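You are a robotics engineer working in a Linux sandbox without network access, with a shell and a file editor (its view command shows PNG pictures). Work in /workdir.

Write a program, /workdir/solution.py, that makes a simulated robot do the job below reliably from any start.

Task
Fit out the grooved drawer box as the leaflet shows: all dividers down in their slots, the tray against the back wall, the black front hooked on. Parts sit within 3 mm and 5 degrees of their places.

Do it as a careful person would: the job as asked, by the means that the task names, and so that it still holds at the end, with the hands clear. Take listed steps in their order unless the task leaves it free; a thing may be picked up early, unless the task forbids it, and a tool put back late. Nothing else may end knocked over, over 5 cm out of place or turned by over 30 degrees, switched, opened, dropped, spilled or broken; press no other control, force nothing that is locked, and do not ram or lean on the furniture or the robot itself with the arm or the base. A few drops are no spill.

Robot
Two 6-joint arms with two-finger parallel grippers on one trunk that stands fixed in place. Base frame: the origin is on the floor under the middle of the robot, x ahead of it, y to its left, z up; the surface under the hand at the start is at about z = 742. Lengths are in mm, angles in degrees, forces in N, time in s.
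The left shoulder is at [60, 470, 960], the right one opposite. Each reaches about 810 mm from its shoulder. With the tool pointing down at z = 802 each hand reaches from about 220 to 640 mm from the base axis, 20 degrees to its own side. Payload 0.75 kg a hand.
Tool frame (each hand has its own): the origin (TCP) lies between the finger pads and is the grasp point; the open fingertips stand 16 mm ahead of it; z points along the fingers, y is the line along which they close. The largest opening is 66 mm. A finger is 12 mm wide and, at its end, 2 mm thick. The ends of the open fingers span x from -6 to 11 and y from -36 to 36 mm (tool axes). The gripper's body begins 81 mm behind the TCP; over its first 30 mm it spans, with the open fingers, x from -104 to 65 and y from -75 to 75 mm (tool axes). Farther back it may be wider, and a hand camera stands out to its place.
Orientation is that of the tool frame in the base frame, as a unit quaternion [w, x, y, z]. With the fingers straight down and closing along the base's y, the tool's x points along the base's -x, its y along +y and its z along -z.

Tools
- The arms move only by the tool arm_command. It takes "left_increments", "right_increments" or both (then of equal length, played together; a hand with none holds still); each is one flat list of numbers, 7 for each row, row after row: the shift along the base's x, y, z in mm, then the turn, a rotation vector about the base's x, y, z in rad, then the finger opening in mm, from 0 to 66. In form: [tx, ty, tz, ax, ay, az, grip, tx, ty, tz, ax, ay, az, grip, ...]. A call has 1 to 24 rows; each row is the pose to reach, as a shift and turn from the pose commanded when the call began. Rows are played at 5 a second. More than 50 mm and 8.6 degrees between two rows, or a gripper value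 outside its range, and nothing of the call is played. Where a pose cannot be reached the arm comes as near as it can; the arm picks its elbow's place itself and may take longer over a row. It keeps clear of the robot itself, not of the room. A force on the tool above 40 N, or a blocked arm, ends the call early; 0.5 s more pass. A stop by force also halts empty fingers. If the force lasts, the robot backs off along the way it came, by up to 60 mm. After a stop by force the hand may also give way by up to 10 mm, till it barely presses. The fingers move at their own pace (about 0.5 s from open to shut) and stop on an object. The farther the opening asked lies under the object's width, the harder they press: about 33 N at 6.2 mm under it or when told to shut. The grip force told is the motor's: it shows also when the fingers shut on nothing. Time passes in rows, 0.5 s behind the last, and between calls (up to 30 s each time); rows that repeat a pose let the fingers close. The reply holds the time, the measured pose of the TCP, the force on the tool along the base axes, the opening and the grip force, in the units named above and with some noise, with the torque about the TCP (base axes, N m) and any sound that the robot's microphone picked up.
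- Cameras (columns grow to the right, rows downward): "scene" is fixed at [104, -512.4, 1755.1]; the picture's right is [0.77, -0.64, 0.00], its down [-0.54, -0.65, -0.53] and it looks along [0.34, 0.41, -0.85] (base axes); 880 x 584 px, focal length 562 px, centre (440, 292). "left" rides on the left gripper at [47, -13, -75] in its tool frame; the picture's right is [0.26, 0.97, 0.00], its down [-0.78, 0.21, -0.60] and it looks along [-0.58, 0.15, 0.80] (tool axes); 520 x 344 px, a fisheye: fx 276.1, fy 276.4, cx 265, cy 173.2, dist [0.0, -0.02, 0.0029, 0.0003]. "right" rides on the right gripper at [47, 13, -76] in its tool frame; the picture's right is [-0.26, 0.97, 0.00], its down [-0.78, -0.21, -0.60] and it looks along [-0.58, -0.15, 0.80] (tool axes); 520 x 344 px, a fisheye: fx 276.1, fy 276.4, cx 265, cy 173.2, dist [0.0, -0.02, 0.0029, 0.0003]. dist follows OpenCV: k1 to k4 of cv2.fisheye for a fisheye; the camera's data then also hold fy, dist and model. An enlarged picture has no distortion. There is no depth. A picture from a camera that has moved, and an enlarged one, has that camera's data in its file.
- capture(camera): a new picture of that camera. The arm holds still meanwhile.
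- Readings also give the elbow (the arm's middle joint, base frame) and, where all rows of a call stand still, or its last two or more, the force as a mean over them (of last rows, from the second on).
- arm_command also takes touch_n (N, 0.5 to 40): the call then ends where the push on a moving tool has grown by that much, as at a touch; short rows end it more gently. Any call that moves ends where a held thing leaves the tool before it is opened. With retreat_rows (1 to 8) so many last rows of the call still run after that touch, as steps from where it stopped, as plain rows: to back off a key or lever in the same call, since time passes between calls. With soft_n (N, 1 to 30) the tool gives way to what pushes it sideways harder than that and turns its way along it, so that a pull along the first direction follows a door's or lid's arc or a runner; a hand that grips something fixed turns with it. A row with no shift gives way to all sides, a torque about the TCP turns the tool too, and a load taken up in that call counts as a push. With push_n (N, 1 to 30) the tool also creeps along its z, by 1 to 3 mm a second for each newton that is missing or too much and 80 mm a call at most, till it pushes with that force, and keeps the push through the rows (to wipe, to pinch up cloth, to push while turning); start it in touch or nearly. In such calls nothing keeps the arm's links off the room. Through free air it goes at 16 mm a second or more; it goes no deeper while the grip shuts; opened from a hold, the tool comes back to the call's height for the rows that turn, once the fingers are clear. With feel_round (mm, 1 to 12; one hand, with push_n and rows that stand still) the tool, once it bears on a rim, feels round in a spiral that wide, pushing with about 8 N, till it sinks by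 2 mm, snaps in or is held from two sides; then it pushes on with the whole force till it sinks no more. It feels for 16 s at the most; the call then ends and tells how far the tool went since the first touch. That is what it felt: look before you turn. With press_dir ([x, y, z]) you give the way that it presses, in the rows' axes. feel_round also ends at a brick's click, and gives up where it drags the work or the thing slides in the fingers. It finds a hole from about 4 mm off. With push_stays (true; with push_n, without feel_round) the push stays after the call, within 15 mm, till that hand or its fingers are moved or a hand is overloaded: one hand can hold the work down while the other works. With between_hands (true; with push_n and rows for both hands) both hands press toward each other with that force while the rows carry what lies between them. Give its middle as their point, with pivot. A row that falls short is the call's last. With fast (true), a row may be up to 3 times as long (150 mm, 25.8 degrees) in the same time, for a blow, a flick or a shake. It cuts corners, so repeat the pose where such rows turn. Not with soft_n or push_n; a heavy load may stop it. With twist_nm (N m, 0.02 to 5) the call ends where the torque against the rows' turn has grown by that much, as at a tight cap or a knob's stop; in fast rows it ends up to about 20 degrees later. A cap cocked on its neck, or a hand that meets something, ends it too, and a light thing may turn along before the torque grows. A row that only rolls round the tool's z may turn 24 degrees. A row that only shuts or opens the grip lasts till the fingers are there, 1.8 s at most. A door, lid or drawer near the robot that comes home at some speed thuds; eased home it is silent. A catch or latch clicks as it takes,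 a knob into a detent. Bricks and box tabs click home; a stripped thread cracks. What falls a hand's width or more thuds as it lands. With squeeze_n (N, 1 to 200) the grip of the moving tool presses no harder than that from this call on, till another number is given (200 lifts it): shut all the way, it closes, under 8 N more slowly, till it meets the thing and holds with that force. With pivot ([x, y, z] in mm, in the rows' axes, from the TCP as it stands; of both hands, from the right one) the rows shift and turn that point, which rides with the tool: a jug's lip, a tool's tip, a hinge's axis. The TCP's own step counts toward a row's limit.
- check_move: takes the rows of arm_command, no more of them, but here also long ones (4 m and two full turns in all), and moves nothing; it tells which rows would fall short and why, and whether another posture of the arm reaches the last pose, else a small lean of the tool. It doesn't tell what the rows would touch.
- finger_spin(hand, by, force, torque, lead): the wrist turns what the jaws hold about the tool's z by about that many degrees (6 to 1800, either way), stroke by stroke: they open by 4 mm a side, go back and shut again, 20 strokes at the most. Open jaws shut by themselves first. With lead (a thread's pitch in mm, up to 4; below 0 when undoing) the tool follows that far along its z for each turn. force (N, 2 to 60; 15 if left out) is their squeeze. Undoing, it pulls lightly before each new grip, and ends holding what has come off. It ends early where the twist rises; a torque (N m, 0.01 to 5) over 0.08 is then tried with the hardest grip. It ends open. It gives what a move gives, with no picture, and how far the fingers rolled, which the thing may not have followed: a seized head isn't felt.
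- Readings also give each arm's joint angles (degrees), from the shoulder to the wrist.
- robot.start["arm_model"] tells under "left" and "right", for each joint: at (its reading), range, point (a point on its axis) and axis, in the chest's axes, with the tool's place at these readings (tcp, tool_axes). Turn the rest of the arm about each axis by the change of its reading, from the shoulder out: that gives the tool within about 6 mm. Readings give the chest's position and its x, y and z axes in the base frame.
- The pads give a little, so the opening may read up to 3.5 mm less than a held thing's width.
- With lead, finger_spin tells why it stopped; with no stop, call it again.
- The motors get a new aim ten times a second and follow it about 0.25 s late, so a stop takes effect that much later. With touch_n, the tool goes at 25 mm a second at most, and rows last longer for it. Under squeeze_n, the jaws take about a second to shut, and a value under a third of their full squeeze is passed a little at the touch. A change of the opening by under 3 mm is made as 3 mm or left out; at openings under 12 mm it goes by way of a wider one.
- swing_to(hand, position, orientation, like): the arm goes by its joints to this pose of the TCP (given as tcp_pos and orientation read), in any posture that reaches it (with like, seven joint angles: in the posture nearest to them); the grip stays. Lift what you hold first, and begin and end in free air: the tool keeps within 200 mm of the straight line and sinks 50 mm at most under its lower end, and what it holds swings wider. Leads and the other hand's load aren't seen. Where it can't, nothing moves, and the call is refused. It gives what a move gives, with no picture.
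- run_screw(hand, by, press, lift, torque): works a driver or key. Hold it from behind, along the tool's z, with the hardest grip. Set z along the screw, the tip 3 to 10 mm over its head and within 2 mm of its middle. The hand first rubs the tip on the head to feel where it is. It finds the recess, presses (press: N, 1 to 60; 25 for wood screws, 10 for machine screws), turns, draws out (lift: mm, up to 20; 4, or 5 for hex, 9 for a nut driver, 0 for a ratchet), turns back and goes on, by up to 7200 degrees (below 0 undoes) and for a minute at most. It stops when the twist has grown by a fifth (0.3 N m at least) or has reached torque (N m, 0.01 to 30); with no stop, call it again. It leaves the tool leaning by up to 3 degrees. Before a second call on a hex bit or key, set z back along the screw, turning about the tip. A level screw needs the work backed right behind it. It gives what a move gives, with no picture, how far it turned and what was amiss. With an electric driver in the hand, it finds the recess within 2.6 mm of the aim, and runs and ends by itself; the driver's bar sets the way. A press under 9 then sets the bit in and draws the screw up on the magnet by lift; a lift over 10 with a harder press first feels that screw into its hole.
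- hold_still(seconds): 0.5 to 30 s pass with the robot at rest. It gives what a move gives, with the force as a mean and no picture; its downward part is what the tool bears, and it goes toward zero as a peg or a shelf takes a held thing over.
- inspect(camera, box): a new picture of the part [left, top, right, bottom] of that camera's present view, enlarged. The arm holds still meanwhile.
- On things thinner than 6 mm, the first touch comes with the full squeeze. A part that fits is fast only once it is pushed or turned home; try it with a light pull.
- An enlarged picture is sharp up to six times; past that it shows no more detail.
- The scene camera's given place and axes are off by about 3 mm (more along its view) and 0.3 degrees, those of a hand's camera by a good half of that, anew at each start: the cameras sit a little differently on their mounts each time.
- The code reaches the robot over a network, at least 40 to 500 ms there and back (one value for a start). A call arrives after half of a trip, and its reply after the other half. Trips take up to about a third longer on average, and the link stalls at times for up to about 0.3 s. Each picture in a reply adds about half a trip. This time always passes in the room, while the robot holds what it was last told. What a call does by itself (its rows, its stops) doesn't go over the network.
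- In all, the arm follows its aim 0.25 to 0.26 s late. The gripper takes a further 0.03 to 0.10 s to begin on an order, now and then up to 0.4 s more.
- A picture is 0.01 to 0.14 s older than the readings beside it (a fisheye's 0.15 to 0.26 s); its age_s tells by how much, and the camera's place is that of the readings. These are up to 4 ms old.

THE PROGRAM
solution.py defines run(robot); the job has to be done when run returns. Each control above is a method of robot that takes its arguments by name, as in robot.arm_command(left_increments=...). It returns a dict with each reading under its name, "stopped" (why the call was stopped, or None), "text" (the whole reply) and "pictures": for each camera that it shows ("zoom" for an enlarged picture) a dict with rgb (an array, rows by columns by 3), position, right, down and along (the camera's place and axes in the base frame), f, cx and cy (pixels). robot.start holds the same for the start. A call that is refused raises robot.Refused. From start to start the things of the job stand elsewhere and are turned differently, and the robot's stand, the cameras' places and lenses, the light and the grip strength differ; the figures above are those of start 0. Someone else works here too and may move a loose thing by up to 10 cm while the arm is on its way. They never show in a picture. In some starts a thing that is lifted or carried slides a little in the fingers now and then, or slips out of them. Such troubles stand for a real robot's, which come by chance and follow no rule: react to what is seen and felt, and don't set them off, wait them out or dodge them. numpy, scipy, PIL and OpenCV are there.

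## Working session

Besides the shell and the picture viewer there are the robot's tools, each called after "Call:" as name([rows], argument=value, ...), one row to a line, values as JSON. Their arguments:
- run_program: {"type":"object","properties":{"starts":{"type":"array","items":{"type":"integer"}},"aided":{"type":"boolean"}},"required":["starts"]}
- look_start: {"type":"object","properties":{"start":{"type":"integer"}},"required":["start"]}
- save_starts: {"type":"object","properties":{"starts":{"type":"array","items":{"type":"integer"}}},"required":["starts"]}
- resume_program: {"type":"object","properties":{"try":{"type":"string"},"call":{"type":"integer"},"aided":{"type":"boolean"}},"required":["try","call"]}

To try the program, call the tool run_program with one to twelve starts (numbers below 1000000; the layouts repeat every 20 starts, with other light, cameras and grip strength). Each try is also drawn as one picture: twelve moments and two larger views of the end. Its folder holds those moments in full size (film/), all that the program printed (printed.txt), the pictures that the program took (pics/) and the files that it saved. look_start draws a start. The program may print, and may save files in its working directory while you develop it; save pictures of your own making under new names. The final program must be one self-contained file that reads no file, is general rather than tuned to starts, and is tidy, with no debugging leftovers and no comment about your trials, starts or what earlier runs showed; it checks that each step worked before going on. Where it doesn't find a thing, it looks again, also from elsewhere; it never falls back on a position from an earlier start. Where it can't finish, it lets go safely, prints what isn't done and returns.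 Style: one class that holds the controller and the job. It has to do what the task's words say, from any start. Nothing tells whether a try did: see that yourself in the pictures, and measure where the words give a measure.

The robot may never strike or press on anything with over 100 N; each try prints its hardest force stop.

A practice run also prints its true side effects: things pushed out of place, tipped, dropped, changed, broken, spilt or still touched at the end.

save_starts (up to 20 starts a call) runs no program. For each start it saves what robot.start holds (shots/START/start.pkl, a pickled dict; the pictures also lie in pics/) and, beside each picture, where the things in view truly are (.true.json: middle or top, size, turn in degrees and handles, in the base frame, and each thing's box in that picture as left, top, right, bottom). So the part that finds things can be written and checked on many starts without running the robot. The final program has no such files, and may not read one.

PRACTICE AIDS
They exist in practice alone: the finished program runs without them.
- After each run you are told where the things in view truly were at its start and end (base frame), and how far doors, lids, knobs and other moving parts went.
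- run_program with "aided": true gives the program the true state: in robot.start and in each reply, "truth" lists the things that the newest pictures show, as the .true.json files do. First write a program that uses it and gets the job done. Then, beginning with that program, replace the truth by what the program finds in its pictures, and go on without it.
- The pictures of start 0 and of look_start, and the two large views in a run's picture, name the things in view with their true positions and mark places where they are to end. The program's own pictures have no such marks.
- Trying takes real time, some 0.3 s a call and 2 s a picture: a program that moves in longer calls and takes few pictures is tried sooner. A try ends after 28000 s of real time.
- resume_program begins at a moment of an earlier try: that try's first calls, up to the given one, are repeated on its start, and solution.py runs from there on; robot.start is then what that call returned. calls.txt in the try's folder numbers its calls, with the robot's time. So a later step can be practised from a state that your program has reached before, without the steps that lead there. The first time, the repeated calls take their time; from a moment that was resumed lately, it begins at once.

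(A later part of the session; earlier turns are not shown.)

```bash
cd /workdir/work; sed -n 1,400p ../runs/041_start227/log.txt | cut -c1-200 | head -260
```

```text
[0 t0] travel left [ 262.  564. 1020.]
[0 t0] anchor left
[4 t14] travel right [  79. -692. 1020.]
[4 t14] anchor right
[9 t32] find box
    #11s box: 0.76 n408 d[ 2.9  1.5 -1.2][-0.1  0.3 -0.1]
      FLIP box 1
      side box [  0.  -17.5 -17.5 -17.5]
[11 t32] calibrate left
[11 t32] travel left [  95.   15. 1094.]
    #16l box: 0.69 n316 d[ 26.1 -10.7 -46. ][ 1.1 -6.4  2.9]
[17 t56] travel left [ 484.  -15. 1081.]
    #22l box: 0.63 n418 d[-11.3 -10.9   0.8][0.  0.6 0.9]
[23 t77] travel left [ 262.  564. 1020.]
[27 t94] calibrate right
[27 t94] travel right [ 343. -252. 1077.]
    #31r box: 0.74 n233 d[-20.9  -7.1   5.1][-0.7  1.9 -2.1]
[32 t112] travel right [ 481. -315. 1049.]
    #35r box: 0.64 n339 d[ 2.2  3.7 -1.5][0.2 0.1 0.4]
[36 t124] travel right [  79. -692. 1020.]
[39 t140] find divider rack front holder tray small holder
    #41s divider rack: 0.75 n579 d[ 1.9  2.5 -1.3][-0.1  0.1  1.4]
    #41s divider rack: 0.47 n523 d[-1.7 -2.  -0.7][ 0.1 -0.1  1.3]
    #42s front holder: 0.60 n135 d[3.8 1.1 0.2][-0.  -0.  -0.9]
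    #42s front holder: 0.67 n176 d[-2.9 -0.4  0.4][ 0.2  0.  -0.9]
    #43s tray: 0.74 n238 d[ 0.9  1.  -0.5][-0.   0.   1.6]
    #44s small holder: 0.37 n79 d[ 1.8 -2.6 -0.3][0.  0.  2.3]
    #44s small holder: 0.31 n79 d[-1.5  2.5 -0. ][-0.   0.   1.8]
[44 t140] travel right [ 391. -461. 1187.]
    #50r small holder: 0.78 n80 d[ 0.6 -0.6 -0.8][ 0.  -0.1 -2.5]
    #50r small holder: 0.78 n80 d[-0.6  0.6 -0.8][-0.   0.1 -2.5]
[51 t179] place long divider 1
[51 t179] pick long divider 1
[51 t179] drag 14 to [378.  15.] -177
[51 t179] travel left [298. -32. 918.] True
    #56s box: 0.82 n272 d[-0.   0.   0.1][ 0. -0.  0.]
    #57l box: 0.72 n165 d[-1.   0.7  0.1][ 0.1 -0.  -0. ]
[58 t208] travel right [ 489. -255.  918.] False
    #61s box: 0.82 n269 d[-0.  0.  0.][ 0. -0.  0.]
    #62r box: 0.66 n274 d[-0.7  0.2 -0.1][ 0.2  0.1 -0.2]
    #66l box: 0.87 n60 d[-0.3  0.3  0.3][-0.  0. -0.]
    [67] settle True [-0.2  0.6 -1.8] [0.07 0.09 0.2 ] F[-4.0, 7.5, -2.0]
    [68] settle True [0.3 0.3 0.6] [0.05 0.03 0.2 ] F[-4.9, 9.0, -2.2]
    [69] jaws left 11.7 33.3N
    #72r box: 0.71 n184 d[ 0.2  1.1 -0.5][0.1 0.  0.1]
    [73] settle True [1.4 0.6 0.8] [ 0.06 -0.12 -0.2 ] F[6.5, 4.2, -0.4]
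STOPPED 74 arm_command stopped in row 2 (left hand): the force on the tool passed its limit at 40 N (the readings are from after the stop); the commanded pose is now the measured one
[75 t233] anchor right
    #81s box: 0.07 n245 d[-0. -0. -0.][ 0. -0.  0.]
    #81s box wide: 0.81 n287 d[56.1 12.5  0. ][ 0.   0.  -2.9]
    #82l box: 0.80 n109 d[ 0.8 -0.2  0.1][-0.1 -0.  -0.1]
   drag -> None 3.0s
[83 t242] drag 16 to [371.  23.] 180
[83 t242] travel left [249. -41. 918.] True
    #86s box: 0.84 n321 d[-0.  0.  0.][0. 0. 0.]
    #87l box: 0.69 n329 d[-4.1 -6.6  0.7][0.  0.1 0.1]
[88 t258] find box
[90 t260] travel right [ 349. -219. 1187.]
[94 t274] travel right [ 393. -256. 1190.]
[97 t287] travel right [ 362. -194. 1190.]
[99 t293] travel right [ 412. -289. 1190.]
    #103s box: 0.82 n309 d[ 0.5 -1.6  0.3][ 0.  -0.  -0.2]
   drag -> None 14.8s
[103 t300] drag 16 to [373.  24.] 180
[103 t300] travel left [250. -39. 918.] True
    #105s box: 0.83 n313 d[0.  0.  0.1][ 0. -0. -0.]
    #106l box: 0.69 n316 d[-0.6 -0.3  0.2][0.  0.1 0. ]
[107 t313] travel right [ 339. -272.  918.] False
    #111s box: 0.84 n264 d[0. 0. 0.][ 0. -0.  0.]
    #112r box: 0.53 n201 d[ 0.  -1.4 -1.1][ 0.6  0.1 -0.1]
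    #112r box arm: 0.55 n201 d[-0.5 -0.8 -1.2][-0.   0.2  0.3]
    #116l box: 0.73 n236 d[-0.2 -0.5 -0.2][-0.  0.  0.]
    [122] settle False [-7.3 -2.4  0.4] [0.12 0.07 0.16] F[-0.7, 2.6, -2.8]
    [125] settle False [-6.7 -3.8  2.1] [-0.12 -0.22 -0.05] F[3.6, -9.3, 0.9]
    [126] jaws left 11.7 33.0N
    #129r box: 0.48 n158 d[0.5 2.2 0.2][-0.1 -0.   0.3]
    #129r box wide: 0.62 n150 d[2.1 2.7 0.7][-0.2 -0.   0.8]
    #129r box arm: 0.59 n150 d[2.3 2.8 1.1][-0.  -0.2  0.8]
    [131] settle True [0.5 1.  3. ] [ 0.3  -0.48 -0.15] F[-1.2, -1.3, -1.3]
    [132] settle True [-0.7 -0.5  0.1] [-0.03  0.11  0.3 ] F[-3.1, -1.2, -2.6]
    [133] jaws right 11.7 32.8N
    #141s box: 0.77 n298 d[-0.3  0.   0.2][ 0.  -0.  -0.4]
    #142l box: 0.73 n288 d[-1.6 -0.3  0.3][0.1 0.1 0.1]
   drag -> None 3.3s
      FLIP long divider 1 1
[143 t373] travel left [451. 214. 882.] True
    #146s divider rack: 0.73 n426 d[ 0.1  0.1 -0.1][0. 0. 0.]
    #147l divider rack: 0.60 n337 d[-0.  -0.2 -0. ][ 0.   0.  -0.1]
    #146s #147l long divider 1: 0.69 n210 d[ 0. -0. -0.][-0.1 -0.   0. ]
    #151l divider rack: 0.59 n232 d[ 0.1 -0.6  0.2][0. 0. 0.]
    #151l long divider 1: 0.57 n82 d[0. 0. 0.][-0. -0.  0.]
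    [157] settle False [-5.4 -4.2 -2.4] [0.14 0.06 0.28] F[5.9, -3.3, -1.5]
    [160] settle False [-5.1 -4.1 -2.6] [0.03 0.15 0.54] F[6.6, -3.3, -1.1]
    [161] jaws left 5.1 32.7N
   pick -> left 40.0s
[162 t408] insert long divider 1 left
[162 t408] travel left [353.  59. 893.]
[162 t408] travel right [  95. -875. 1020.]
[166 t431] watch right long divider 1 False
[167 t432] travel right [ 371. -210. 1055.]
    #171r box: 0.71 n345 d[-2.5  2.5 -0.7][ 0.2  0.1 -0.3]
    #171r long divider 1: 0.68 n106 d[ 0.5 -0.2  0.3][-0.7  0.2 -0. ]
    #171r long divider 1 wide: 0.69 n107 d[ 0.4 -0.   0.5][-0.8  0.2 -0. ]
    #175s box: 0.76 n245 d[0.1 0.  0.1][-0. -0.  0.]
    #173r #174r box: 0.78 n135 d[-0.8 -0.5  0.2][-0.1  0.2 -0.1]
    #173r #174r #175s long divider 1: 0.83 n190 d[-0.3  0.3  0.1][ 0.  -0.1 -0.1]
    #173r #174r #175s long divider 1 wide: 0.83 n190 d[-0.4  0.3  0.1][ 0.  -0.1 -0.1]
    [176] ends long divider 1 [  6.9   4.4 102.2] [  6.9   5.7 103.2] roll -1.0 grip [17.  -0.3 19.7] p-0.0 r0.6 y-0.0 F[0.5, -0.5, -1.3]
[176 t450] hover long divider 1 left (0, 0.0)
    #180s box: 0.76 n248 d[ 0.  0. -0.][-0. -0.  0.]
    #178r #179r box: 0.74 n183 d[ 0.2 -0.2 -0.1][-0. -0. -0.]
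    #178r #179r #180s long divider 1: 0.81 n200 d[-0.1 -0.2 -0.2][ 0.1 -0.1  0. ]
    #178r #179r #180s long divider 1 wide: 0.81 n200 d[-0.1 -0.2 -0.3][ 0.1 -0.1  0. ]
    [181] ends long divider 1 [ 7.   2.6 78.3] [ 7.   2.7 80.1] roll -0.9 grip [17.1 -0.2 19.8] p-0.1 r0.5 y-0.0 F[-1.9, 3.2, -3.7]
      [183] read [ 7.1  2.1 85.1] [ 7.1  4.9 84.8]
    #186s box: 0.77 n249 d[0.  0.1 0. ][-0. -0.  0.]
    #184r #185r box: 0.79 n180 d[ 0.4 -0.4  0.2][-0.1 -0.   0. ]
    #184r #185r #186s long divider 1: 0.76 n197 d[0.  0.1 0.2][-0.   0.1 -0. ]
    #184r #185r #186s long divider 1 wide: 0.75 n196 d[0.  0.2 0.2][-0.   0.1 -0. ]
    [187] ends long divider 1 [ 7.1  2.9 85.8] [ 7.1  4.8 84.8] roll -0.2 grip [17.  -0.2 19.7] p0.0 r0.5 y-0.0 F[0.4, -0.6, -2.6]
    #191s box: 0.76 n256 d[-0.  0.  0.][-0. -0.  0.]
    #189r #190r box: 0.81 n165 d[ 0.2 -0.1  0. ][-0. -0.  0.]
    #189r #190r #191s long divider 1: 0.80 n193 d[-0.1 -0.1  0.1][ 0.1 -0.1  0. ]
    #189r #190r #191s long divider 1 wide: 0.81 n192 d[-0.1 -0.   0.1][ 0.2 -0.2  0.1]
    [192] ends long divider 1 [ 5.   4.6 91.1] [ 5.   6.3 90. ] roll -0.1 grip [17.1 -0.2 19.6] p-0.1 r0.4 y-0.0 F[4.2, -5.2, 1.0]
    #196s box: 0.78 n250 d[0. 0. 0.][-0. -0.  0.]
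    #194r #195r box: 0.80 n178 d[ 0.1 -0.  -0.1][ 0. -0. -0.]
    #194r #195r #196s long divider 1: 0.81 n198 d[ 0.1 -0.1 -0.4][ 0.  -0.1 -0. ]
    #194r #195r #196s long divider 1 wide: 0.82 n198 d[ 0.1 -0.2 -0.5][ 0.1 -0.1 -0. ]
    [197] ends long divider 1 [ 7.5  1.8 84. ] [ 7.5  3.5 84.4] roll -0.3 grip [17.1 -0.2 19.8] p-0.2 r0.4 y0.0 F[-3.1, 4.1, -2.9]
    #201s box: 0.78 n257 d[0. 0. 0.][-0. -0.  0.]
    #199r #200r box: 0.80 n176 d[ 0.1 -0.1  0. ][-0. -0. -0.]
    #199r #200r #201s long divider 1: 0.80 n193 d[-0.1  0.1  0.4][ 0.   0.1 -0. ]
    #199r #200r #201s long divider 1 wide: 0.81 n192 d[-0.1  0.2  0.6][ 0.1  0.1 -0. ]
    [202] ends long divider 1 [ 5.6  4.1 90.2] [ 5.6  6.7 88. ] roll -0.1 grip [17.1 -0.2 19.6] p-0.1 r0.4 y0.0 F[3.9, -6.3, 0.4]
    #206s box: 0.78 n250 d[0. 0. 0.][ 0. -0.  0.]
    #204r #205r box: 0.80 n178 d[ 0.  -0.  -0.1][ 0. -0. -0.]
    #204r #205r #206s long divider 1: 0.66 n196 d[ 0.2 -0.1 -0.5][ 0.  -0.1 -0. ]
    #204r #205r #206s long divider 1 wide: 0.75 n198 d[ 0.3 -0.5 -1.3][ 0.1 -0.4  0.1]
    [207] ends long divider 1 [ 7.8  1.5 84.4] [ 7.8  4.7 85.7] roll -0.2 grip [17.   0.2 20.8] p-0.5 r0.3 y-0.1 F[-4.0, 6.5, -2.6]
[207 t474] hover long divider 1 left (0.0, 0.0)
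    #211s box: 0.78 n252 d[0. 0. 0.][ 0. -0.  0.]
    #209r #210r box: 0.73 n177 d[-0.6  0.3 -0.1][ 0.   0.1 -0. ]
    #209r #210r #211s long divider 1: 0.64 n194 d[-0.1  0.3  0.6][-0.   0.3  0. ]
    #209r #210r #211s long divider 1 wide: 0.77 n196 d[-0.1  0.7  1.4][-0.1  0.5 -0.1]
    [212] ends long divider 1 [ 6.   4.9 90.4] [ 5.9  5.2 85.5] roll -0.3 grip [16.9 -0.3 19.6] p0.0 r0.4 y-0.1 F[2.6, -4.1, -0.9]
    #216s box: 0.78 n255 d[0. 0. 0.][ 0. -0.  0.]
    #214r #215r box: 0.79 n176 d[-0.   0.1  0. ][0. 0. 0.]
    #214r #215r #216s long divider 1: 0.75 n196 d[0.  0.2 0.2][-0.   0.1 -0.1]
    #214r #215r #216s long divider 1 wide: 0.76 n197 d[0.1 0.3 0.3][ 0.   0.1 -0.1]
    [217] ends long divider 1 [ 5.8  4.8 86.5] [ 5.8  6.  85.9] roll -0.1 grip [16.9 -0.4 19.4] p0.1 r0.4 y-0.0 F[5.6, -7.5, 0.1]
    #221s box: 0.78 n251 d[ 0.  0. -0.][ 0. -0.  0.]
    #219r #220r box: 0.81 n177 d[ 0. -0. -0.][0. 0. 0.]
    #219r #220r #221s long divider 1: 0.78 n195 d[ 0.  -0.  -0.4][ 0.  -0.2 -0.1]
    #219r #220r #221s long divider 1 wide: 0.80 n197 d[ 0.  -0.1 -0.6][ 0.1 -0.3 -0. ]
    [222] ends long divider 1 [ 6.4  3.  85. ] [ 6.4  4.5 84.9] roll -0.3 grip [16.9 -0.4 19.6] p-0.1 r0.3 y0.0 F[2.0, -2.7, -0.5]
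    #226s box: 0.79 n254 d[0. 0. 0.][ 0. -0.  0.]
    #224r #225r box: 0.79 n178 d[-0.1 -0.   0.1][-0.  0.  0.]
    #224r #225r #226s long divider 1: 0.80 n194 d[-0.  -0.  -0.3][ 0.  -0.   0.1]
    #224r #225r #226s long divider 1 wide: 0.81 n195 d[-0.  -0.1 -0.4][ 0.1 -0.   0.1]
    [227] ends long divider 1 [ 5.8  3.7 87.1] [ 5.7  5.5 85. ] roll -0.2 grip [16.9 -0.4 19.8] p-0.1 r0.3 y-0.0 F[0.6, -1.2, -2.4]
    #231s box: 0.79 n257 d[0. 0. 0.][ 0. -0.  0.]
    #229r #230r box: 0.80 n176 d[ 0.1 -0.1 -0. ][-0. -0.  0.]
    #229r #230r #231s long divider 1: 0.80 n193 d[ 0.1 -0.2 -0.1][ 0.  -0.1  0. ]
    #229r #230r #231s long divider 1 wide: 0.81 n193 d[ 0.1 -0.2 -0.1][ 0.2 -0.1  0.1]
    [232] ends long divider 1 [ 5.6  4.2 89.5] [ 5.6  6.2 87.2] roll 0.0 grip [16.9 -0.3 19.8] p-0.2 r0.3 y-0.0 F[-0.8, 1.7, -1.9]
    #236s box: 0.77 n250 d[ 0.  0. -0.][ 0. -0.  0.]
    #234r #235r box: 0.80 n178 d[-0.1 -0.  -0.1][ 0.  0. -0.]
    #234r #235r #236s long divider 1: 0.80 n196 d[-0.1 -0.1 -0.2][-0. -0. -0.]
    #234r #235r #236s long divider 1 wide: 0.81 n196 d[-0.1 -0.2 -0.3][-0.1 -0.   0. ]
    [237] ends long divider 1 [ 7.1  3.1 87.1] [ 7.1  5.  86.3] roll -0.2 grip [16.9 -0.3 19.8] p-0.2 r0.3 y-0.0 F[-1.2, 2.4, -2.5]
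[237 t495] pass_level long divider 1 left 77 (0.0, 0.0)
      [238] run-up [ 6.6  3.6 80.6] [ 6.6  6.  79.9]
      [239] run-up [ 6.3  3.8 80.7] [ 6.3  6.2 80. ]
      [240] run-up [ 6.1  3.  80.8] [ 6.1  5.3 80.1]
      [241] run-up [ 6.1  4.3 82.1] [ 6.1  4.  80.1]
      [242] run-up [ 6.7  2.4 81.2] [ 6.6  5.5 80.5]
      [243] run-up [ 6.7  5.  80.6] [ 6.7  4.7 79.9]
      [244] run-up [ 6.   2.9 81.3] [ 6.   5.2 79.3]
      [245] run-up [ 6.4  2.8 82. ] [ 6.4  5.8 80.6]
      [246] run-up [ 5.7  4.4 81.8] [ 5.7  4.9 80.4]
      [247] run-up [ 6.5  3.9 80.4] [ 6.5  4.2 80.3]
      [248] read [ 5.8  5.5 71.6] [ 5.8  5.4 69.7]
    #251s box: 0.76 n261 d[ 0.  0. -0.][ 0. -0. -0.]
    #249r #250r box: 0.77 n165 d[-0.  -0.2  0. ][-0.  0. -0.]
    #249r #250r #251s long divider 1: 0.74 n204 d[ 1.3  0.2 -1.1][ 0.2 -3.1 -0.1]
    #249r #250r #251s long divider 1 wide: 0.74 n204 d[ 1.4  0.2 -1.1][ 0.2 -3.1 -0.1]
    [252] ends long divider 1 [ 7.1  5.2 62. ] [ 6.7  5.2 77.6] roll 0.2 grip [16.8 -0.3 20. ] p-3.3 r0.1 y0.1 F[-4.1, 4.0, -2.6]
[253 t522] watch right long divider 1 True
[253 t522] travel right [ 378. -200. 1043.]
    #255r box: 0.71 n311 d[-0.   0.8 -0. ][ 0.1  0.  -0. ]
    #255r long divider 1: 0.68 n117 d[0.2 0.  0.2][ 0.1 -0.2 -0.1]
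    #255r long divider 1 wide: 0.76 n116 d[0.2 0.2 0.1][ 0.7 -0.5  0.1]
    #259s box: 0.80 n237 d[ 0. -0. -0.][-0. -0.  0.]
    #257r #258r box: 0.77 n151 d[-0.4 -0.5  0.4][-0.1  0.1 -0. ]
    #257r #258r #259s long divider 1: 0.80 n192 d[-0.1 -0.6  0.1][-0.8  0.1  0. ]
    #257r #258r #259s long divider 1 wide: 0.81 n192 d[-0.1 -0.7  0.1][-1.   0.1 -0. ]
    [260] ends long divider 1 [ 6.5  4.8 82.4] [ 6.5  6.  81.8] roll -0.2 grip [16.8 -0.2 19.8] p-3.7 r0.2 y0.0 F[-1.6, 1.9, -1.9]
[261 t534] hover long divider 1 left (np.float64(-0.4), 0.0)
    #265s box: 0.79 n235 d[-0. -0. -0.][-0. -0.  0.]
    #263r #264r box: 0.82 n130 d[ 0.2 -0.2  0.1][-0. -0.  0.]
    #263r #264r #265s long divider 1: 0.74 n193 d[-0.3 -0.1 -0.2][-0. -0.  0.]
    #263r #264r #265s long divider 1 wide: 0.74 n193 d[-0.5 -0.2 -0.3][-0.1 -0.   0. ]
    [266] ends long divider 1 [ 5.   5.2 89.4] [ 5.   5.9 87.3] roll 0.0 grip [16.9 -0.1 19.9] p-3.7 r0.2 y0.0 F[-0.7, 2.2, -2.1]
    #270s box: 0.80 n232 d[-0. -0. -0.][-0. -0.  0.]
    #268r #269r box: 0.82 n129 d[ 0.2 -0.1 -0.1][-0. -0. -0.]
    #268r #269r #270s long divider 1: 0.76 n193 d[ 0.1  0.  -0.2][ 0.  -0.2  0. ]
    #268r #269r #270s long divider 1 wide: 0.78 n192 d[ 0.1 -0.  -0.3][ 0.  -0.2  0.1]
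    [271] ends long divider 1 [ 5.8  4.2 88.2] [ 5.8  5.1 87. ] roll -0.2 grip [16.9 -0.2 20. ] p-3.8 r0.2 y-0.0 F[3.1, -3.2, -0.2]
    #275s box: 0.79 n231 d[-0. -0. -0.][-0. -0.  0.]
    #273r #274r box: 0.84 n129 d[ 0.1 -0.  -0.1][ 0. -0.  0.]
    #273r #274r #275s long divider 1: 0.74 n193 d[ 0.2 -0.  -0.3][ 0.  -0.1  0. ]
    #273r #274r #275s long divider 1 wide: 0.75 n194 d[ 0.3 -0.2 -0.5][-0.  -0.2  0.1]
    [276] ends long divider 1 [ 6.4  3.  86.6] [ 6.4  4.  85.4] roll -0.4 grip [16.8 -0.2 20.1] p-3.9 r0.2 y-0.0 F[-1.9, 3.0, -4.3]
    #280s box: 0.79 n232 d[ 0. -0. -0.][-0. -0.  0.]
    #278r #279r box: 0.79 n129 d[-0.7 -0.1 -0. ][-0.   0.  -0.1]
    #278r #279r #280s long divider 1: 0.71 n192 d[-0.4 -0.1  0.5][-0.   0.2  0. ]
    #278r #279r #280s long divider 1 wide: 0.73 n192 d[-0.5 -0.1  0.7][-0.2  0.3 -0. ]
    [281] ends long divider 1 [ 5.7  4.5 88.8] [ 5.7  5.5 86.3] roll -0.1 grip [16.9 -0.1 19.8] p-3.8 r0.2 y-0.0 F[1.8, -1.7, -1.5]
    #285s box: 0.80 n233 d[-0. -0. -0.][-0. -0.  0.]
    #283r #284r box: 0.83 n130 d[ 0.1 -0.  -0. ][ 0. -0. -0.]
    #283r #284r #285s long divider 1: 0.80 n191 d[ 0.2  0.1 -0.2][-0.  -0.1 -0.1]
    #283r #284r #285s long divider 1 wide: 0.81 n190 d[ 0.3  0.  -0.2][-0.1 -0.1 -0.1]
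    [286] ends long divider 1 [ 6.5  4.9 88.8] [ 6.5  5.6 87.3] roll -0.1 grip [16.9 -0.2 19.9] p-3.8 r0.2 y-0.0 F[-2.0, 2.5, -2.1]
    #290s box: 0.79 n232 d[-0. -0. -0.][-0.  0.  0.]
    #288r #289r box: 0.84 n131 d[ 0.1 -0.  -0. ][ 0. -0. -0.]
    #288r #289r #290s long divider 1: 0.80 n191 d[-0.2 -0.1  0.2][-0.   0.1 -0. ]
    #288r #289r #290s long divider 1 wide: 0.80 n191 d[-0.2 -0.1  0.3][-0.1  0.1 -0. ]
    [291] ends long divider 1 [ 6.   5.2 89.2] [ 6.   5.9 87.2] roll 0.0 grip [16.9 -0.1 19.8] p-3.8 r0.3 y0.0 F[0.2, -0.2, -1.8]
[291 t556] pass_level long divider 1 left 77 (np.float64(-0.4), 0.0)
      [292] run-up [ 7.   4.1 81.4] [ 7.   5.8 80.8]
      [293] run-up [ 5.9  4.6 82. ] [ 5.8  5.5 80.8]
      [294] run-up [ 5.8  4.1 81.6] [ 5.8  4.5 79.8]
      [295] run-up [ 5.8  3.6 80.3] [ 5.8  4.6 79.8]
      [296] run-up [ 5.9  5.  81.8] [ 5.9  6.  81.2]
      [297] run-up [ 5.7  4.1 82.5] [ 5.7  5.8 81.3]
      [298] run-up [ 5.3  3.9 82.8] [ 5.2  5.6 80.9]
      [299] run-up [ 5.9  4.2 81.8] [ 5.9  5.3 81.3]
      [300] run-up [ 6.6  3.8 82.2] [ 6.5  5.4 80.3]
      [301] run-up [ 6.1  4.  82.2] [ 6.1  5.7 80.3]
      [302] read [ 6.2  4.1 71.6] [ 6.2  5.3 69.2]
    #305s box: 0.78 n244 d[ 0.  0. -0.][ 0. -0. -0.]
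    #303r #304r box: 0.78 n158 d[-0.2  0.8 -0.7][0.1 0.1 0. ]
    #303r #304r #305s long divider 1: 0.79 n191 d[ 1.2 -0.1 -1.6][ 0.2 -3.2  0. ]
    #303r #304r #305s long divider 1 wide: 0.79 n191 d[ 1.2 -0.1 -1.6][ 0.3 -3.2  0. ]
    [306] ends long divider 1 [ 7.3  3.8 61.2] [ 6.9  5.3 77. ] roll -0.1 grip [16.9 -0.1 20.4] p-6.9 r0.1 y-0.0 F[-1.1, 4.2, -3.4]
[307 t582] watch right long divider 1 True
[307 t582] travel right [ 372. -208. 1033.]
    #309r box: 0.71 n369 d[-0.6  0.1  0.9][-0.  -0.  -0.1]
    #309r long divider 1: 0.69 n105 d[0.3 0.3 0.2][ 0.1 -0.2 -0. ]
    #309r long divider 1 wide: 0.78 n105 d[0.5 0.3 0. ][ 0.4 -0.5  0.1]
    #313s box: 0.78 n252 d[-0.  0.  0.][ 0. -0.  0.]
    #311r #312r box: 0.74 n172 d[ 0.6 -0.4  0.2][-0.1 -0.   0.1]
    #311r #312r #313s long divider 1: 0.81 n190 d[ 0.1 -0.1  0.4][-0.6  0.2 -0.1]
    #311r #312r #313s long divider 1 wide: 0.82 n189 d[ 0.1 -0.1  0.5][-0.7  0.2 -0.1]
    [314] ends long divider 1 [ 5.1  3.5 82.8] [ 5.   6.4 80.8] roll -0.4 grip [16.7 -0.3 19.9] p-7.3 r0.2 y-0.0 F[-1.5, 3.4, -1.7]
[315 t596] hover long divider 1 left (np.float64(-0.8), 0.0)
    #319s box: 0.78 n255 d[-0.  0.  0.][ 0. -0. -0.]
    #317r #318r box: 0.82 n160 d[ 0.1 -0.   0. ][-0.  0.  0.]
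    #317r #318r #319s long divider 1: 0.81 n188 d[-0.1  0.1  0.2][-0.1  0.1 -0. ]
```

```bash
cd /workdir/work; cat src/7b_job.py
```

```text
    # ------------------------------------------------------------ taking hold

    def has_stayed(self, name, before, limit):
        change = difference(self.where(name), before)
        return np.linalg.norm(change[:3]) < limit and np.linalg.norm(change[3:]) < limit / 150

    def approach(self, hand, name, grip, way, make_way=True):
        """Brings the open hand before a grip and looks; tells whether the thing is where it was."""
        before, names = self.where(name), self.supports(name)
        self.jaws(hand, 66)
        back = shift(*95 * (before[:3, :3] @ way - UP)) @ before @ grip
        if not self.travel(hand, raised(hand, back, 95, 594), make_way):
            self.misses += 1
            return False
        score = self.look(["scene", hand + " camera"], names)[names[0]]
        if score < POOR_FIT or self.frames[names[0]].strayed:
            if self.frames[names[0]].parent is None:
                self.find(names[0])
            return False
        return self.has_stayed(name, before, 15)

    def take(self, hand, name, grip, hold):
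        """Brings the fingers astride a wall and shuts them; tells whether they hold it."""
        before, names = self.where(name), self.supports(name)
        way = before[:3, :3] @ hold.way
        lift = shift(*(hold.depth + 12) * way)
        self.jaws(hand, hold.opening)
        self.glide(hand, lift @ before @ grip, 15)
        score = self.look([hand + " camera"], names)[names[0]]
        if self.has_stayed(name, before, 10) and not (0 < score < NO_FIT or self.frames[names[0]].strayed):
            goal = self.where(name) @ grip
            self.settle(hand, lift @ goal, 2.0)
            self.glide(hand, goal, 6, learn=False)
            if abs(difference(self.where(hand), goal)[:3] @ way) < 7:
                self.settle(hand, goal, 1.2, tries=2)
            if (abs(difference(self.where(hand), goal)[:3] @ way) < 4
                    and -3.5 < self.jaws(hand, 0) - hold.thickness < 3):
                return True
            self.misses += 1
        self.withdraw(hand, hold.opening, 45 * way)
        return False

    def grasp(self, hand, name, grip, hold, true=None):
        """Takes hold of a part, which goes with the hand from then on and comes to lie true in it."""
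        if not (self.approach(hand, name, grip, hold.way) and self.take(hand, name, grip, hold)):
            return False
        frame, true = self.frames[name], grip if true is None else true
        if frame.parent not in HANDS and not frame.fallen:
            frame.origin = frame.parent, frame.local
        off = (inverse(self.where(name) @ grip) @ self.where(hand))[:3, 3] * [1, 0, 1]
        self.add(name, hand, inverse(true @ shift(*off)), np.zeros((6, 6)))
        self.loosen(name, GRIPPED * (4 if frame.fallen else 1))
        return True

    def withdraw(self, hand, opening, way):
        self.jaws(hand, opening)
        self.glide(hand, shift(*way) @ self.where(hand), 10, learn=False)

    def drag(self, path):
        """Slides the box along as much of a path as one hold on its walls allows."""
        count, pinches = self.drag_grips(path)
        hands = [pinch.hand for pinch in pinches]
        if not all(self.approach(pinch.hand, "box", pinch.grip, UP, pinch is pinches[0])
                   for pinch in pinches):
            return
        if all(self.take(pinch.hand, "box", pinch.grip, BOX.holds) for pinch in pinches):
            grip = {hand: inverse(self.where("box")) @ self.where(hand) for hand in hands}
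            path = [self.where("box"), *path[1:count]]
            poses = np.array([between(a, b, share) for a, b in zip(path, path[1:]) for share in (0.5, 1)])
            self.follow({hand: self.aim(hand, shift(z=-1) @ poses @ grip[hand]) for hand in hands},
                        learn=False)
            M = between(*[self.where(hand) @ inverse(grip[hand]) for hand in (hands[0], hands[-1])], 0.5)
            self.add("box", None, shift(*M[:2, 3], MAT) @ turn(2, np.arctan2(M[1, 0], M[0, 0])), STANDING)
        holding = [hand for hand in hands if self.arms[hand].grip == 0]
        for hand in holding:
            self.jaws(hand, BOX.holds.opening)
        for hand in holding:
            self.withdraw(hand, BOX.holds.opening, 60 * UP)
        self.jaws(hands[0], 66)
        if self.look(["scene", hands[0] + " camera"], ["box"])["box"] < POOR_FIT:
            self.find("box")

    def shift_box(self, name):
        """Slides the box till this part, and the next ones if possible, can be put in."""
        coming = [name] + [part for part in PARTS if part != name and part not in self.done]
        for attempt in range(7):
            reachable = self.choose(name) is not None
            path = self.box_route(coming, must_move=not reachable)
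            if not path or reachable and attempt > 2:
                return
            self.drag(path)

    def nudge(self, name):
        """Bears on a lying part with the shut fingers and slides it into the open."""
        hand, grip, slide = self.bearing(name)
        if not self.approach(hand, name, grip, self.where(name)[2, :3]):
            return
        start = self.where(name) @ grip
        self.jaws(hand, 0)
        self.glide(hand, shift(z=20) @ start, 15)
        self.settle(hand, shift(z=20) @ start, 2.0)
        steps = [*np.linspace(16 * UP, -BEAR * UP, 7),
                 *np.linspace(0, slide + 6 * unit(slide), 16) - BEAR * UP]
        self.follow({hand: self.aim(hand, np.array([shift(*step) @ start for step in steps]))}, learn=False)
        self.withdraw(hand, 0, 60 * UP)
        self.jaws(hand, 66)
        self.add(name, None, shift(*slide) @ self.where(name), FALLEN)
        self.misses += 1

    def make_room(self, name):
        """Frees a fallen part that no hand can get at.

        The box is slid away from it, or its twin takes its turn and leaves the holder, or it is nudged.
        """
        before, frames = self.where("box"), self.frames
        middle = carry(frames[name].local, PARTS[name].shape.edges[:, :3]).mean(0)
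        outside = abs(middle[0]) > 172 or abs(middle[1]) > 122
        if outside:
            self.attach(name, None)
            self.shift_box(name)
        if self.has_stayed("box", before, 10):
            for twin in self.things([name]) if outside else ():
                if (frames[twin].shape is frames[name].shape and frames[twin].parent in HOLDERS
                        and any(self.options(twin, hand, self.assembly()) for hand in HANDS)):
                    frames[name], frames[twin] = frames[twin], frames[name]
                    return
            self.attach(name, "box")
            self.nudge(name)
        self.seek(name)

    def pick(self, name):
        """Readies the box for a part, takes hold of that and lifts it; gives the hand, or None."""
        in_seat, fallen = self.frames[name].parent == PARTS[name].host, self.frames[name].fallen
        if not (fallen or in_seat and self.choose(name)):
            self.shift_box(name)
        option = self.choose(name)
        if option:
            if option.turned:
                self.flip(name)
            taken = self.grasp(option.hand, name, option.slanted, PARTS[name].shape.holds, option.grip)
        elif fallen:
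            option = self.any_grip(name)
            if not option:
                return self.make_room(name)
            taken = self.grasp(option.hand, name, option.grip, option.hold, option.true)
        if not option or not taken:
            return None
        if fallen or np.abs(self.ends(name)[:, :2]).max() > 25:
            self.glide(option.hand, shift(z=60) @ self.where(option.hand))
        return option.hand

    def hand_over(self, name, giver):
        """Passes a held part to the other hand; gives the hand that holds it afterwards."""
        taker = other_hand(giver)
        self.travel(giver, self.meeting(name, giver)[0] @ inverse(self.frames[name].local))
        self.oversee(name, giver)
        self.reconsider(name)
        M, pinch, grip = self.meeting(name, giver)
        self.travel(giver, M @ inverse(self.frames[name].local))
        if not self.grasp(taker, name, grip, pinch):
            return giver
        self.withdraw(giver, released(self.arms[giver].opening), -70 * self.where(giver)[:3, 2])
        return taker

    def regrip(self, name, hand):
        """Passes a held part from hand to hand, or slides the box, till the part can be put in."""
        for _ in range(6):
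            self.reconsider(name)
            option = self.choose(name)
            if option:
                if option.turned:
                    self.flip(name)
                return hand
            if self.options(name, hand) and not self.frames[name].fallen:
                self.park(hand)
                self.shift_box(name)
            else:
                hand = self.hand_over(name, hand)
        raise RuntimeError(f"the {name} cannot be held so that it goes in")

    # ------------------------------------------------------------ fitting

    def offsets(self, name, points):
        """How far points of a part are from their seats: along, across and above."""
        plan = PARTS[name]
        return carry(inverse(self.where(plan.host) @ plan.seat) @ self.where(name), points) - points

    def ends(self, name):
        return self.offsets(name, PARTS[name].shape.tips)

    def levers(self, name, points):
        """How much each unknown adds to these offsets."""
        (M, J), K = self.locate(name), self.locate(PARTS[name].host)[1]
        return np.concatenate([(adjoint(inverse(M @ shift(*point))) @ (J - K))[:3] for point in points])

    def confine(self, name):
        """A part that is well down in its slots is off by no more than their play."""
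        form, off = PARTS[name].shape, self.ends(name)
        top = off[:, 2].max()
        if top > form.snug or np.abs(off[:, :2]).max() > 8:
            return
        points = np.array([*form.tips, min(form.entry - top, form.height) * UP])
        G, bound = self.levers(name, points), np.zeros(9, bool)
        for _ in range(3):
            off = self.offsets(name, points)
            excess = (off - np.clip(off, *SLOT_LIMITS)).ravel()
            bound |= excess != 0
            link = self.cov @ G[bound].T
            self.correct(-link @ np.linalg.solve(G[bound] @ link + 0.01 * np.eye(bound.sum()), excess[bound]))
        for row, play in zip(G, np.tile(SLOT_LIMITS[1], 3)):
            link = self.cov @ row
            self.cov -= np.outer(link, link) * max(row @ link - (0.7 * play) ** 2, 0) / (row @ link) ** 2

    def is_seated(self, name):
        off = self.ends(name)
        at_back_wall = name != "tray" or off[:, 1].min() > -1.3
        return off[:, 2].max() < 2 and np.linalg.norm(off.mean(0)) < 2.4 and at_back_wall

    def blur(self, name):
        """How unsure the offsets of a part's tips are."""
        G = self.levers(name, PARTS[name].shape.tips)
        return np.sqrt(np.diag(G @ self.cov @ G.T).max())

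    def observe(self, name, hand, touched=False):
        """Looks closely at a part and at what it goes into, and tells whether both were made out.

        A touch may have shifted either.
        """
        names = [*self.supports(PARTS[name].host), name]
        cameras = [other_hand(hand) + " camera", "scene"]
        self.loosen(name, TOUCHED if touched else CARRIED)
        for host in names[:-1] if touched else ():
            self.loosen(host, NUDGED)
        scores = self.look_closely(cameras, names)
        if scores["box"] < SURE_FIT or scores[name] < POOR_FIT:
            scores = self.look(cameras, names)
        if scores["box"] < POOR_FIT:
            self.find("box")
        return min(scores["box"], scores[name]) > POOR_FIT

    def oversee(self, name, hand, elsewhere=False):
        """Has the free hand take up a good viewpoint and look; tries others if the part is not made out."""
        for attempt in range(3):
            self.watch(other_hand(hand), name, elsewhere or attempt > 0)
            self.look([other_hand(hand) + " camera"], ["box", name])
            if self.observe(name, hand):
                return True
        return False

    def carrying(self, name, height, aside=(0.0, 0.0)):
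        """The tool's pose that puts a held part so far above and beside its seat."""
        plan = PARTS[name]
        return self.where(plan.host) @ plan.seat @ shift(*aside, height) @ inverse(self.frames[name].local)

    def hover(self, name, hand, aside):
        """Brings a held part level and close over the rim, by sight."""
        rim = PARTS[name].shape.entry
        for attempt in range(6):
            off = self.ends(name) - [*aside, rim]
            low = off[:, 2].min()
            if low > 2 and np.abs(off[:, :2]).max() < 2.5 + attempt / 2 and off[:, 2].max() < 14:
                return
            if low < 2:
                self.glide(hand, shift(z=11 - low) @ self.where(hand), 5)
            self.glide(hand, self.carrying(name, rim + 10, aside))
            self.observe(name, hand, touched=low < 2)

    def pass_level(self, name, hand, level, aside):
        """Runs up to a height till the readings show the part true over its slots, then goes on down."""
        def path(heights):
            return {hand: self.aim(hand, np.array([self.carrying(name, level + h, aside) for h in heights]))}

        for attempt in range(10):
            self.arms[hand].onward = None
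            if not self.follow(path([9, 12, 12, 9, 6.5, 4]), pause=False):
                return
            miss = np.abs(self.ends(name)[:, :2] - aside).max(0)
            if (miss < np.multiply((0.4, 0.8), 1 + attempt / 8)).all():
                break
        self.follow(path([1.5, -1, -3.5, -6, -8]), learn=False)

    def lower(self, name, hand, aside):
        """Takes a held part down to its seat, step by step.

        An end that lags rubs or rests on something: the part is then levelled, led a little farther
        from that end's wall, and run up to that height again.
        """
        rim, lean, setbacks, before = PARTS[name].shape.entry, 0.0, 0, np.inf
        while setbacks < 8:
            heights = self.ends(name)[:, 2]
            top, lag = heights.max(), heights[1] - heights[0]
            if top < min(2 + 0.5 * setbacks, 3.5):
                return True
            if top < min(rim - 3, before - 2) and abs(lag) < 3.5:
                step = 7 if top > rim - 7 else 16
                self.glide(hand, self.carrying(name, top - step if top > step + 3 else -2, (lean, aside)),
                           3, learn=False)
            else:
                if top < rim + 2:
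                    setbacks += 1
                    lean = (np.clip(lean - 0.4 * np.sign(lag), -1.2, 1.2) if abs(lag) > 2
                            else (0, 0, 0.5, -0.5)[setbacks % 4])
                    self.glide(hand, self.carrying(name, top + 2, (lean, aside)), 3, learn=False)
                    if top > rim - 6 or setbacks % 2 == 0:
                        self.oversee(name, hand, elsewhere=True)
                        top = self.ends(name)[:, 2].max()
                        self.glide(hand, self.carrying(name, top, (lean, aside)), 3, learn=False)
                elif np.isfinite(before):
                    setbacks += 1
                if top > rim - 6:
                    top = rim
                    self.hover(name, hand, (lean, aside))
                self.pass_level(name, hand, top, (lean, aside))
            before = top
            self.observe(name, hand, touched=True)
            if self.blur(name) > 1.4:
                self.oversee(name, hand, elsewhere=True)
        return False

    def insert(self, name, hand):
        """Carries a part over its seat, unless it is there, puts it in and lets go."""
        plan = PARTS[name]
        form = plan.shape
        aside = -5.0 if name == "tray" else 0.0
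        if np.abs(self.ends(name)[:, :2]).max() > 25 or self.ends(name)[:, 2].max() > form.entry + 40:
            self.travel(hand, self.carrying(name, form.entry + 30, (0, -12 if name == "front" else aside)))
        if not self.oversee(name, hand):
            self.put_back(hand)
            return self.seek(name)
        if self.reconsider(name):
            return
        if self.ends(name)[:, 2].min() > form.entry:
            self.hover(name, hand, (0, aside))
            if self.blur(name) > 0.7:
                self.oversee(name, hand, elsewhere=True)
        if not self.lower(name, hand, aside) and self.ends(name)[:, 2].max() > form.entry - 8:
            return
        if name == "tray":
            self.glide(hand, self.carrying(name, 0, (0, 3)), 3, learn=False)
            self.observe(name, hand, touched=True)
        self.attach(name, plan.host)
        self.withdraw(hand, form.holds.thickness + LET_GO, 70 * UP)
        if not (self.observe(name, hand, touched=True) and self.is_seated(name)):
            self.oversee(name, hand, elsewhere=True)

    def place(self, name):
        """Fetches a part and fits it, till it is seen to sit in its place."""
        self.misses = 0
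        if self.frames[name].fallen:
            self.seek(name)
        for attempt in range(14):
            try:
                hand = self.frames[name].parent
                if hand not in HANDS:
                    if self.misses and attempt % 2 == 0:
                        self.seek(name)
                    hand = self.pick(name)
                if hand:
                    self.insert(name, self.regrip(name, hand))
            except InterruptedError as slip:
                print(f"The {name} slipped out of the fingers.")
                self.withdraw(*slip.args, PARTS[name].shape.holds.thickness + LET_GO, 70 * UP)
                self.seek(name)
            if self.frames[name].parent == PARTS[name].host and self.is_seated(name):
                self.done.append(name)
                self.frames[name].fallen = False
                return
        raise RuntimeError(f"the {name} did not go in")
```

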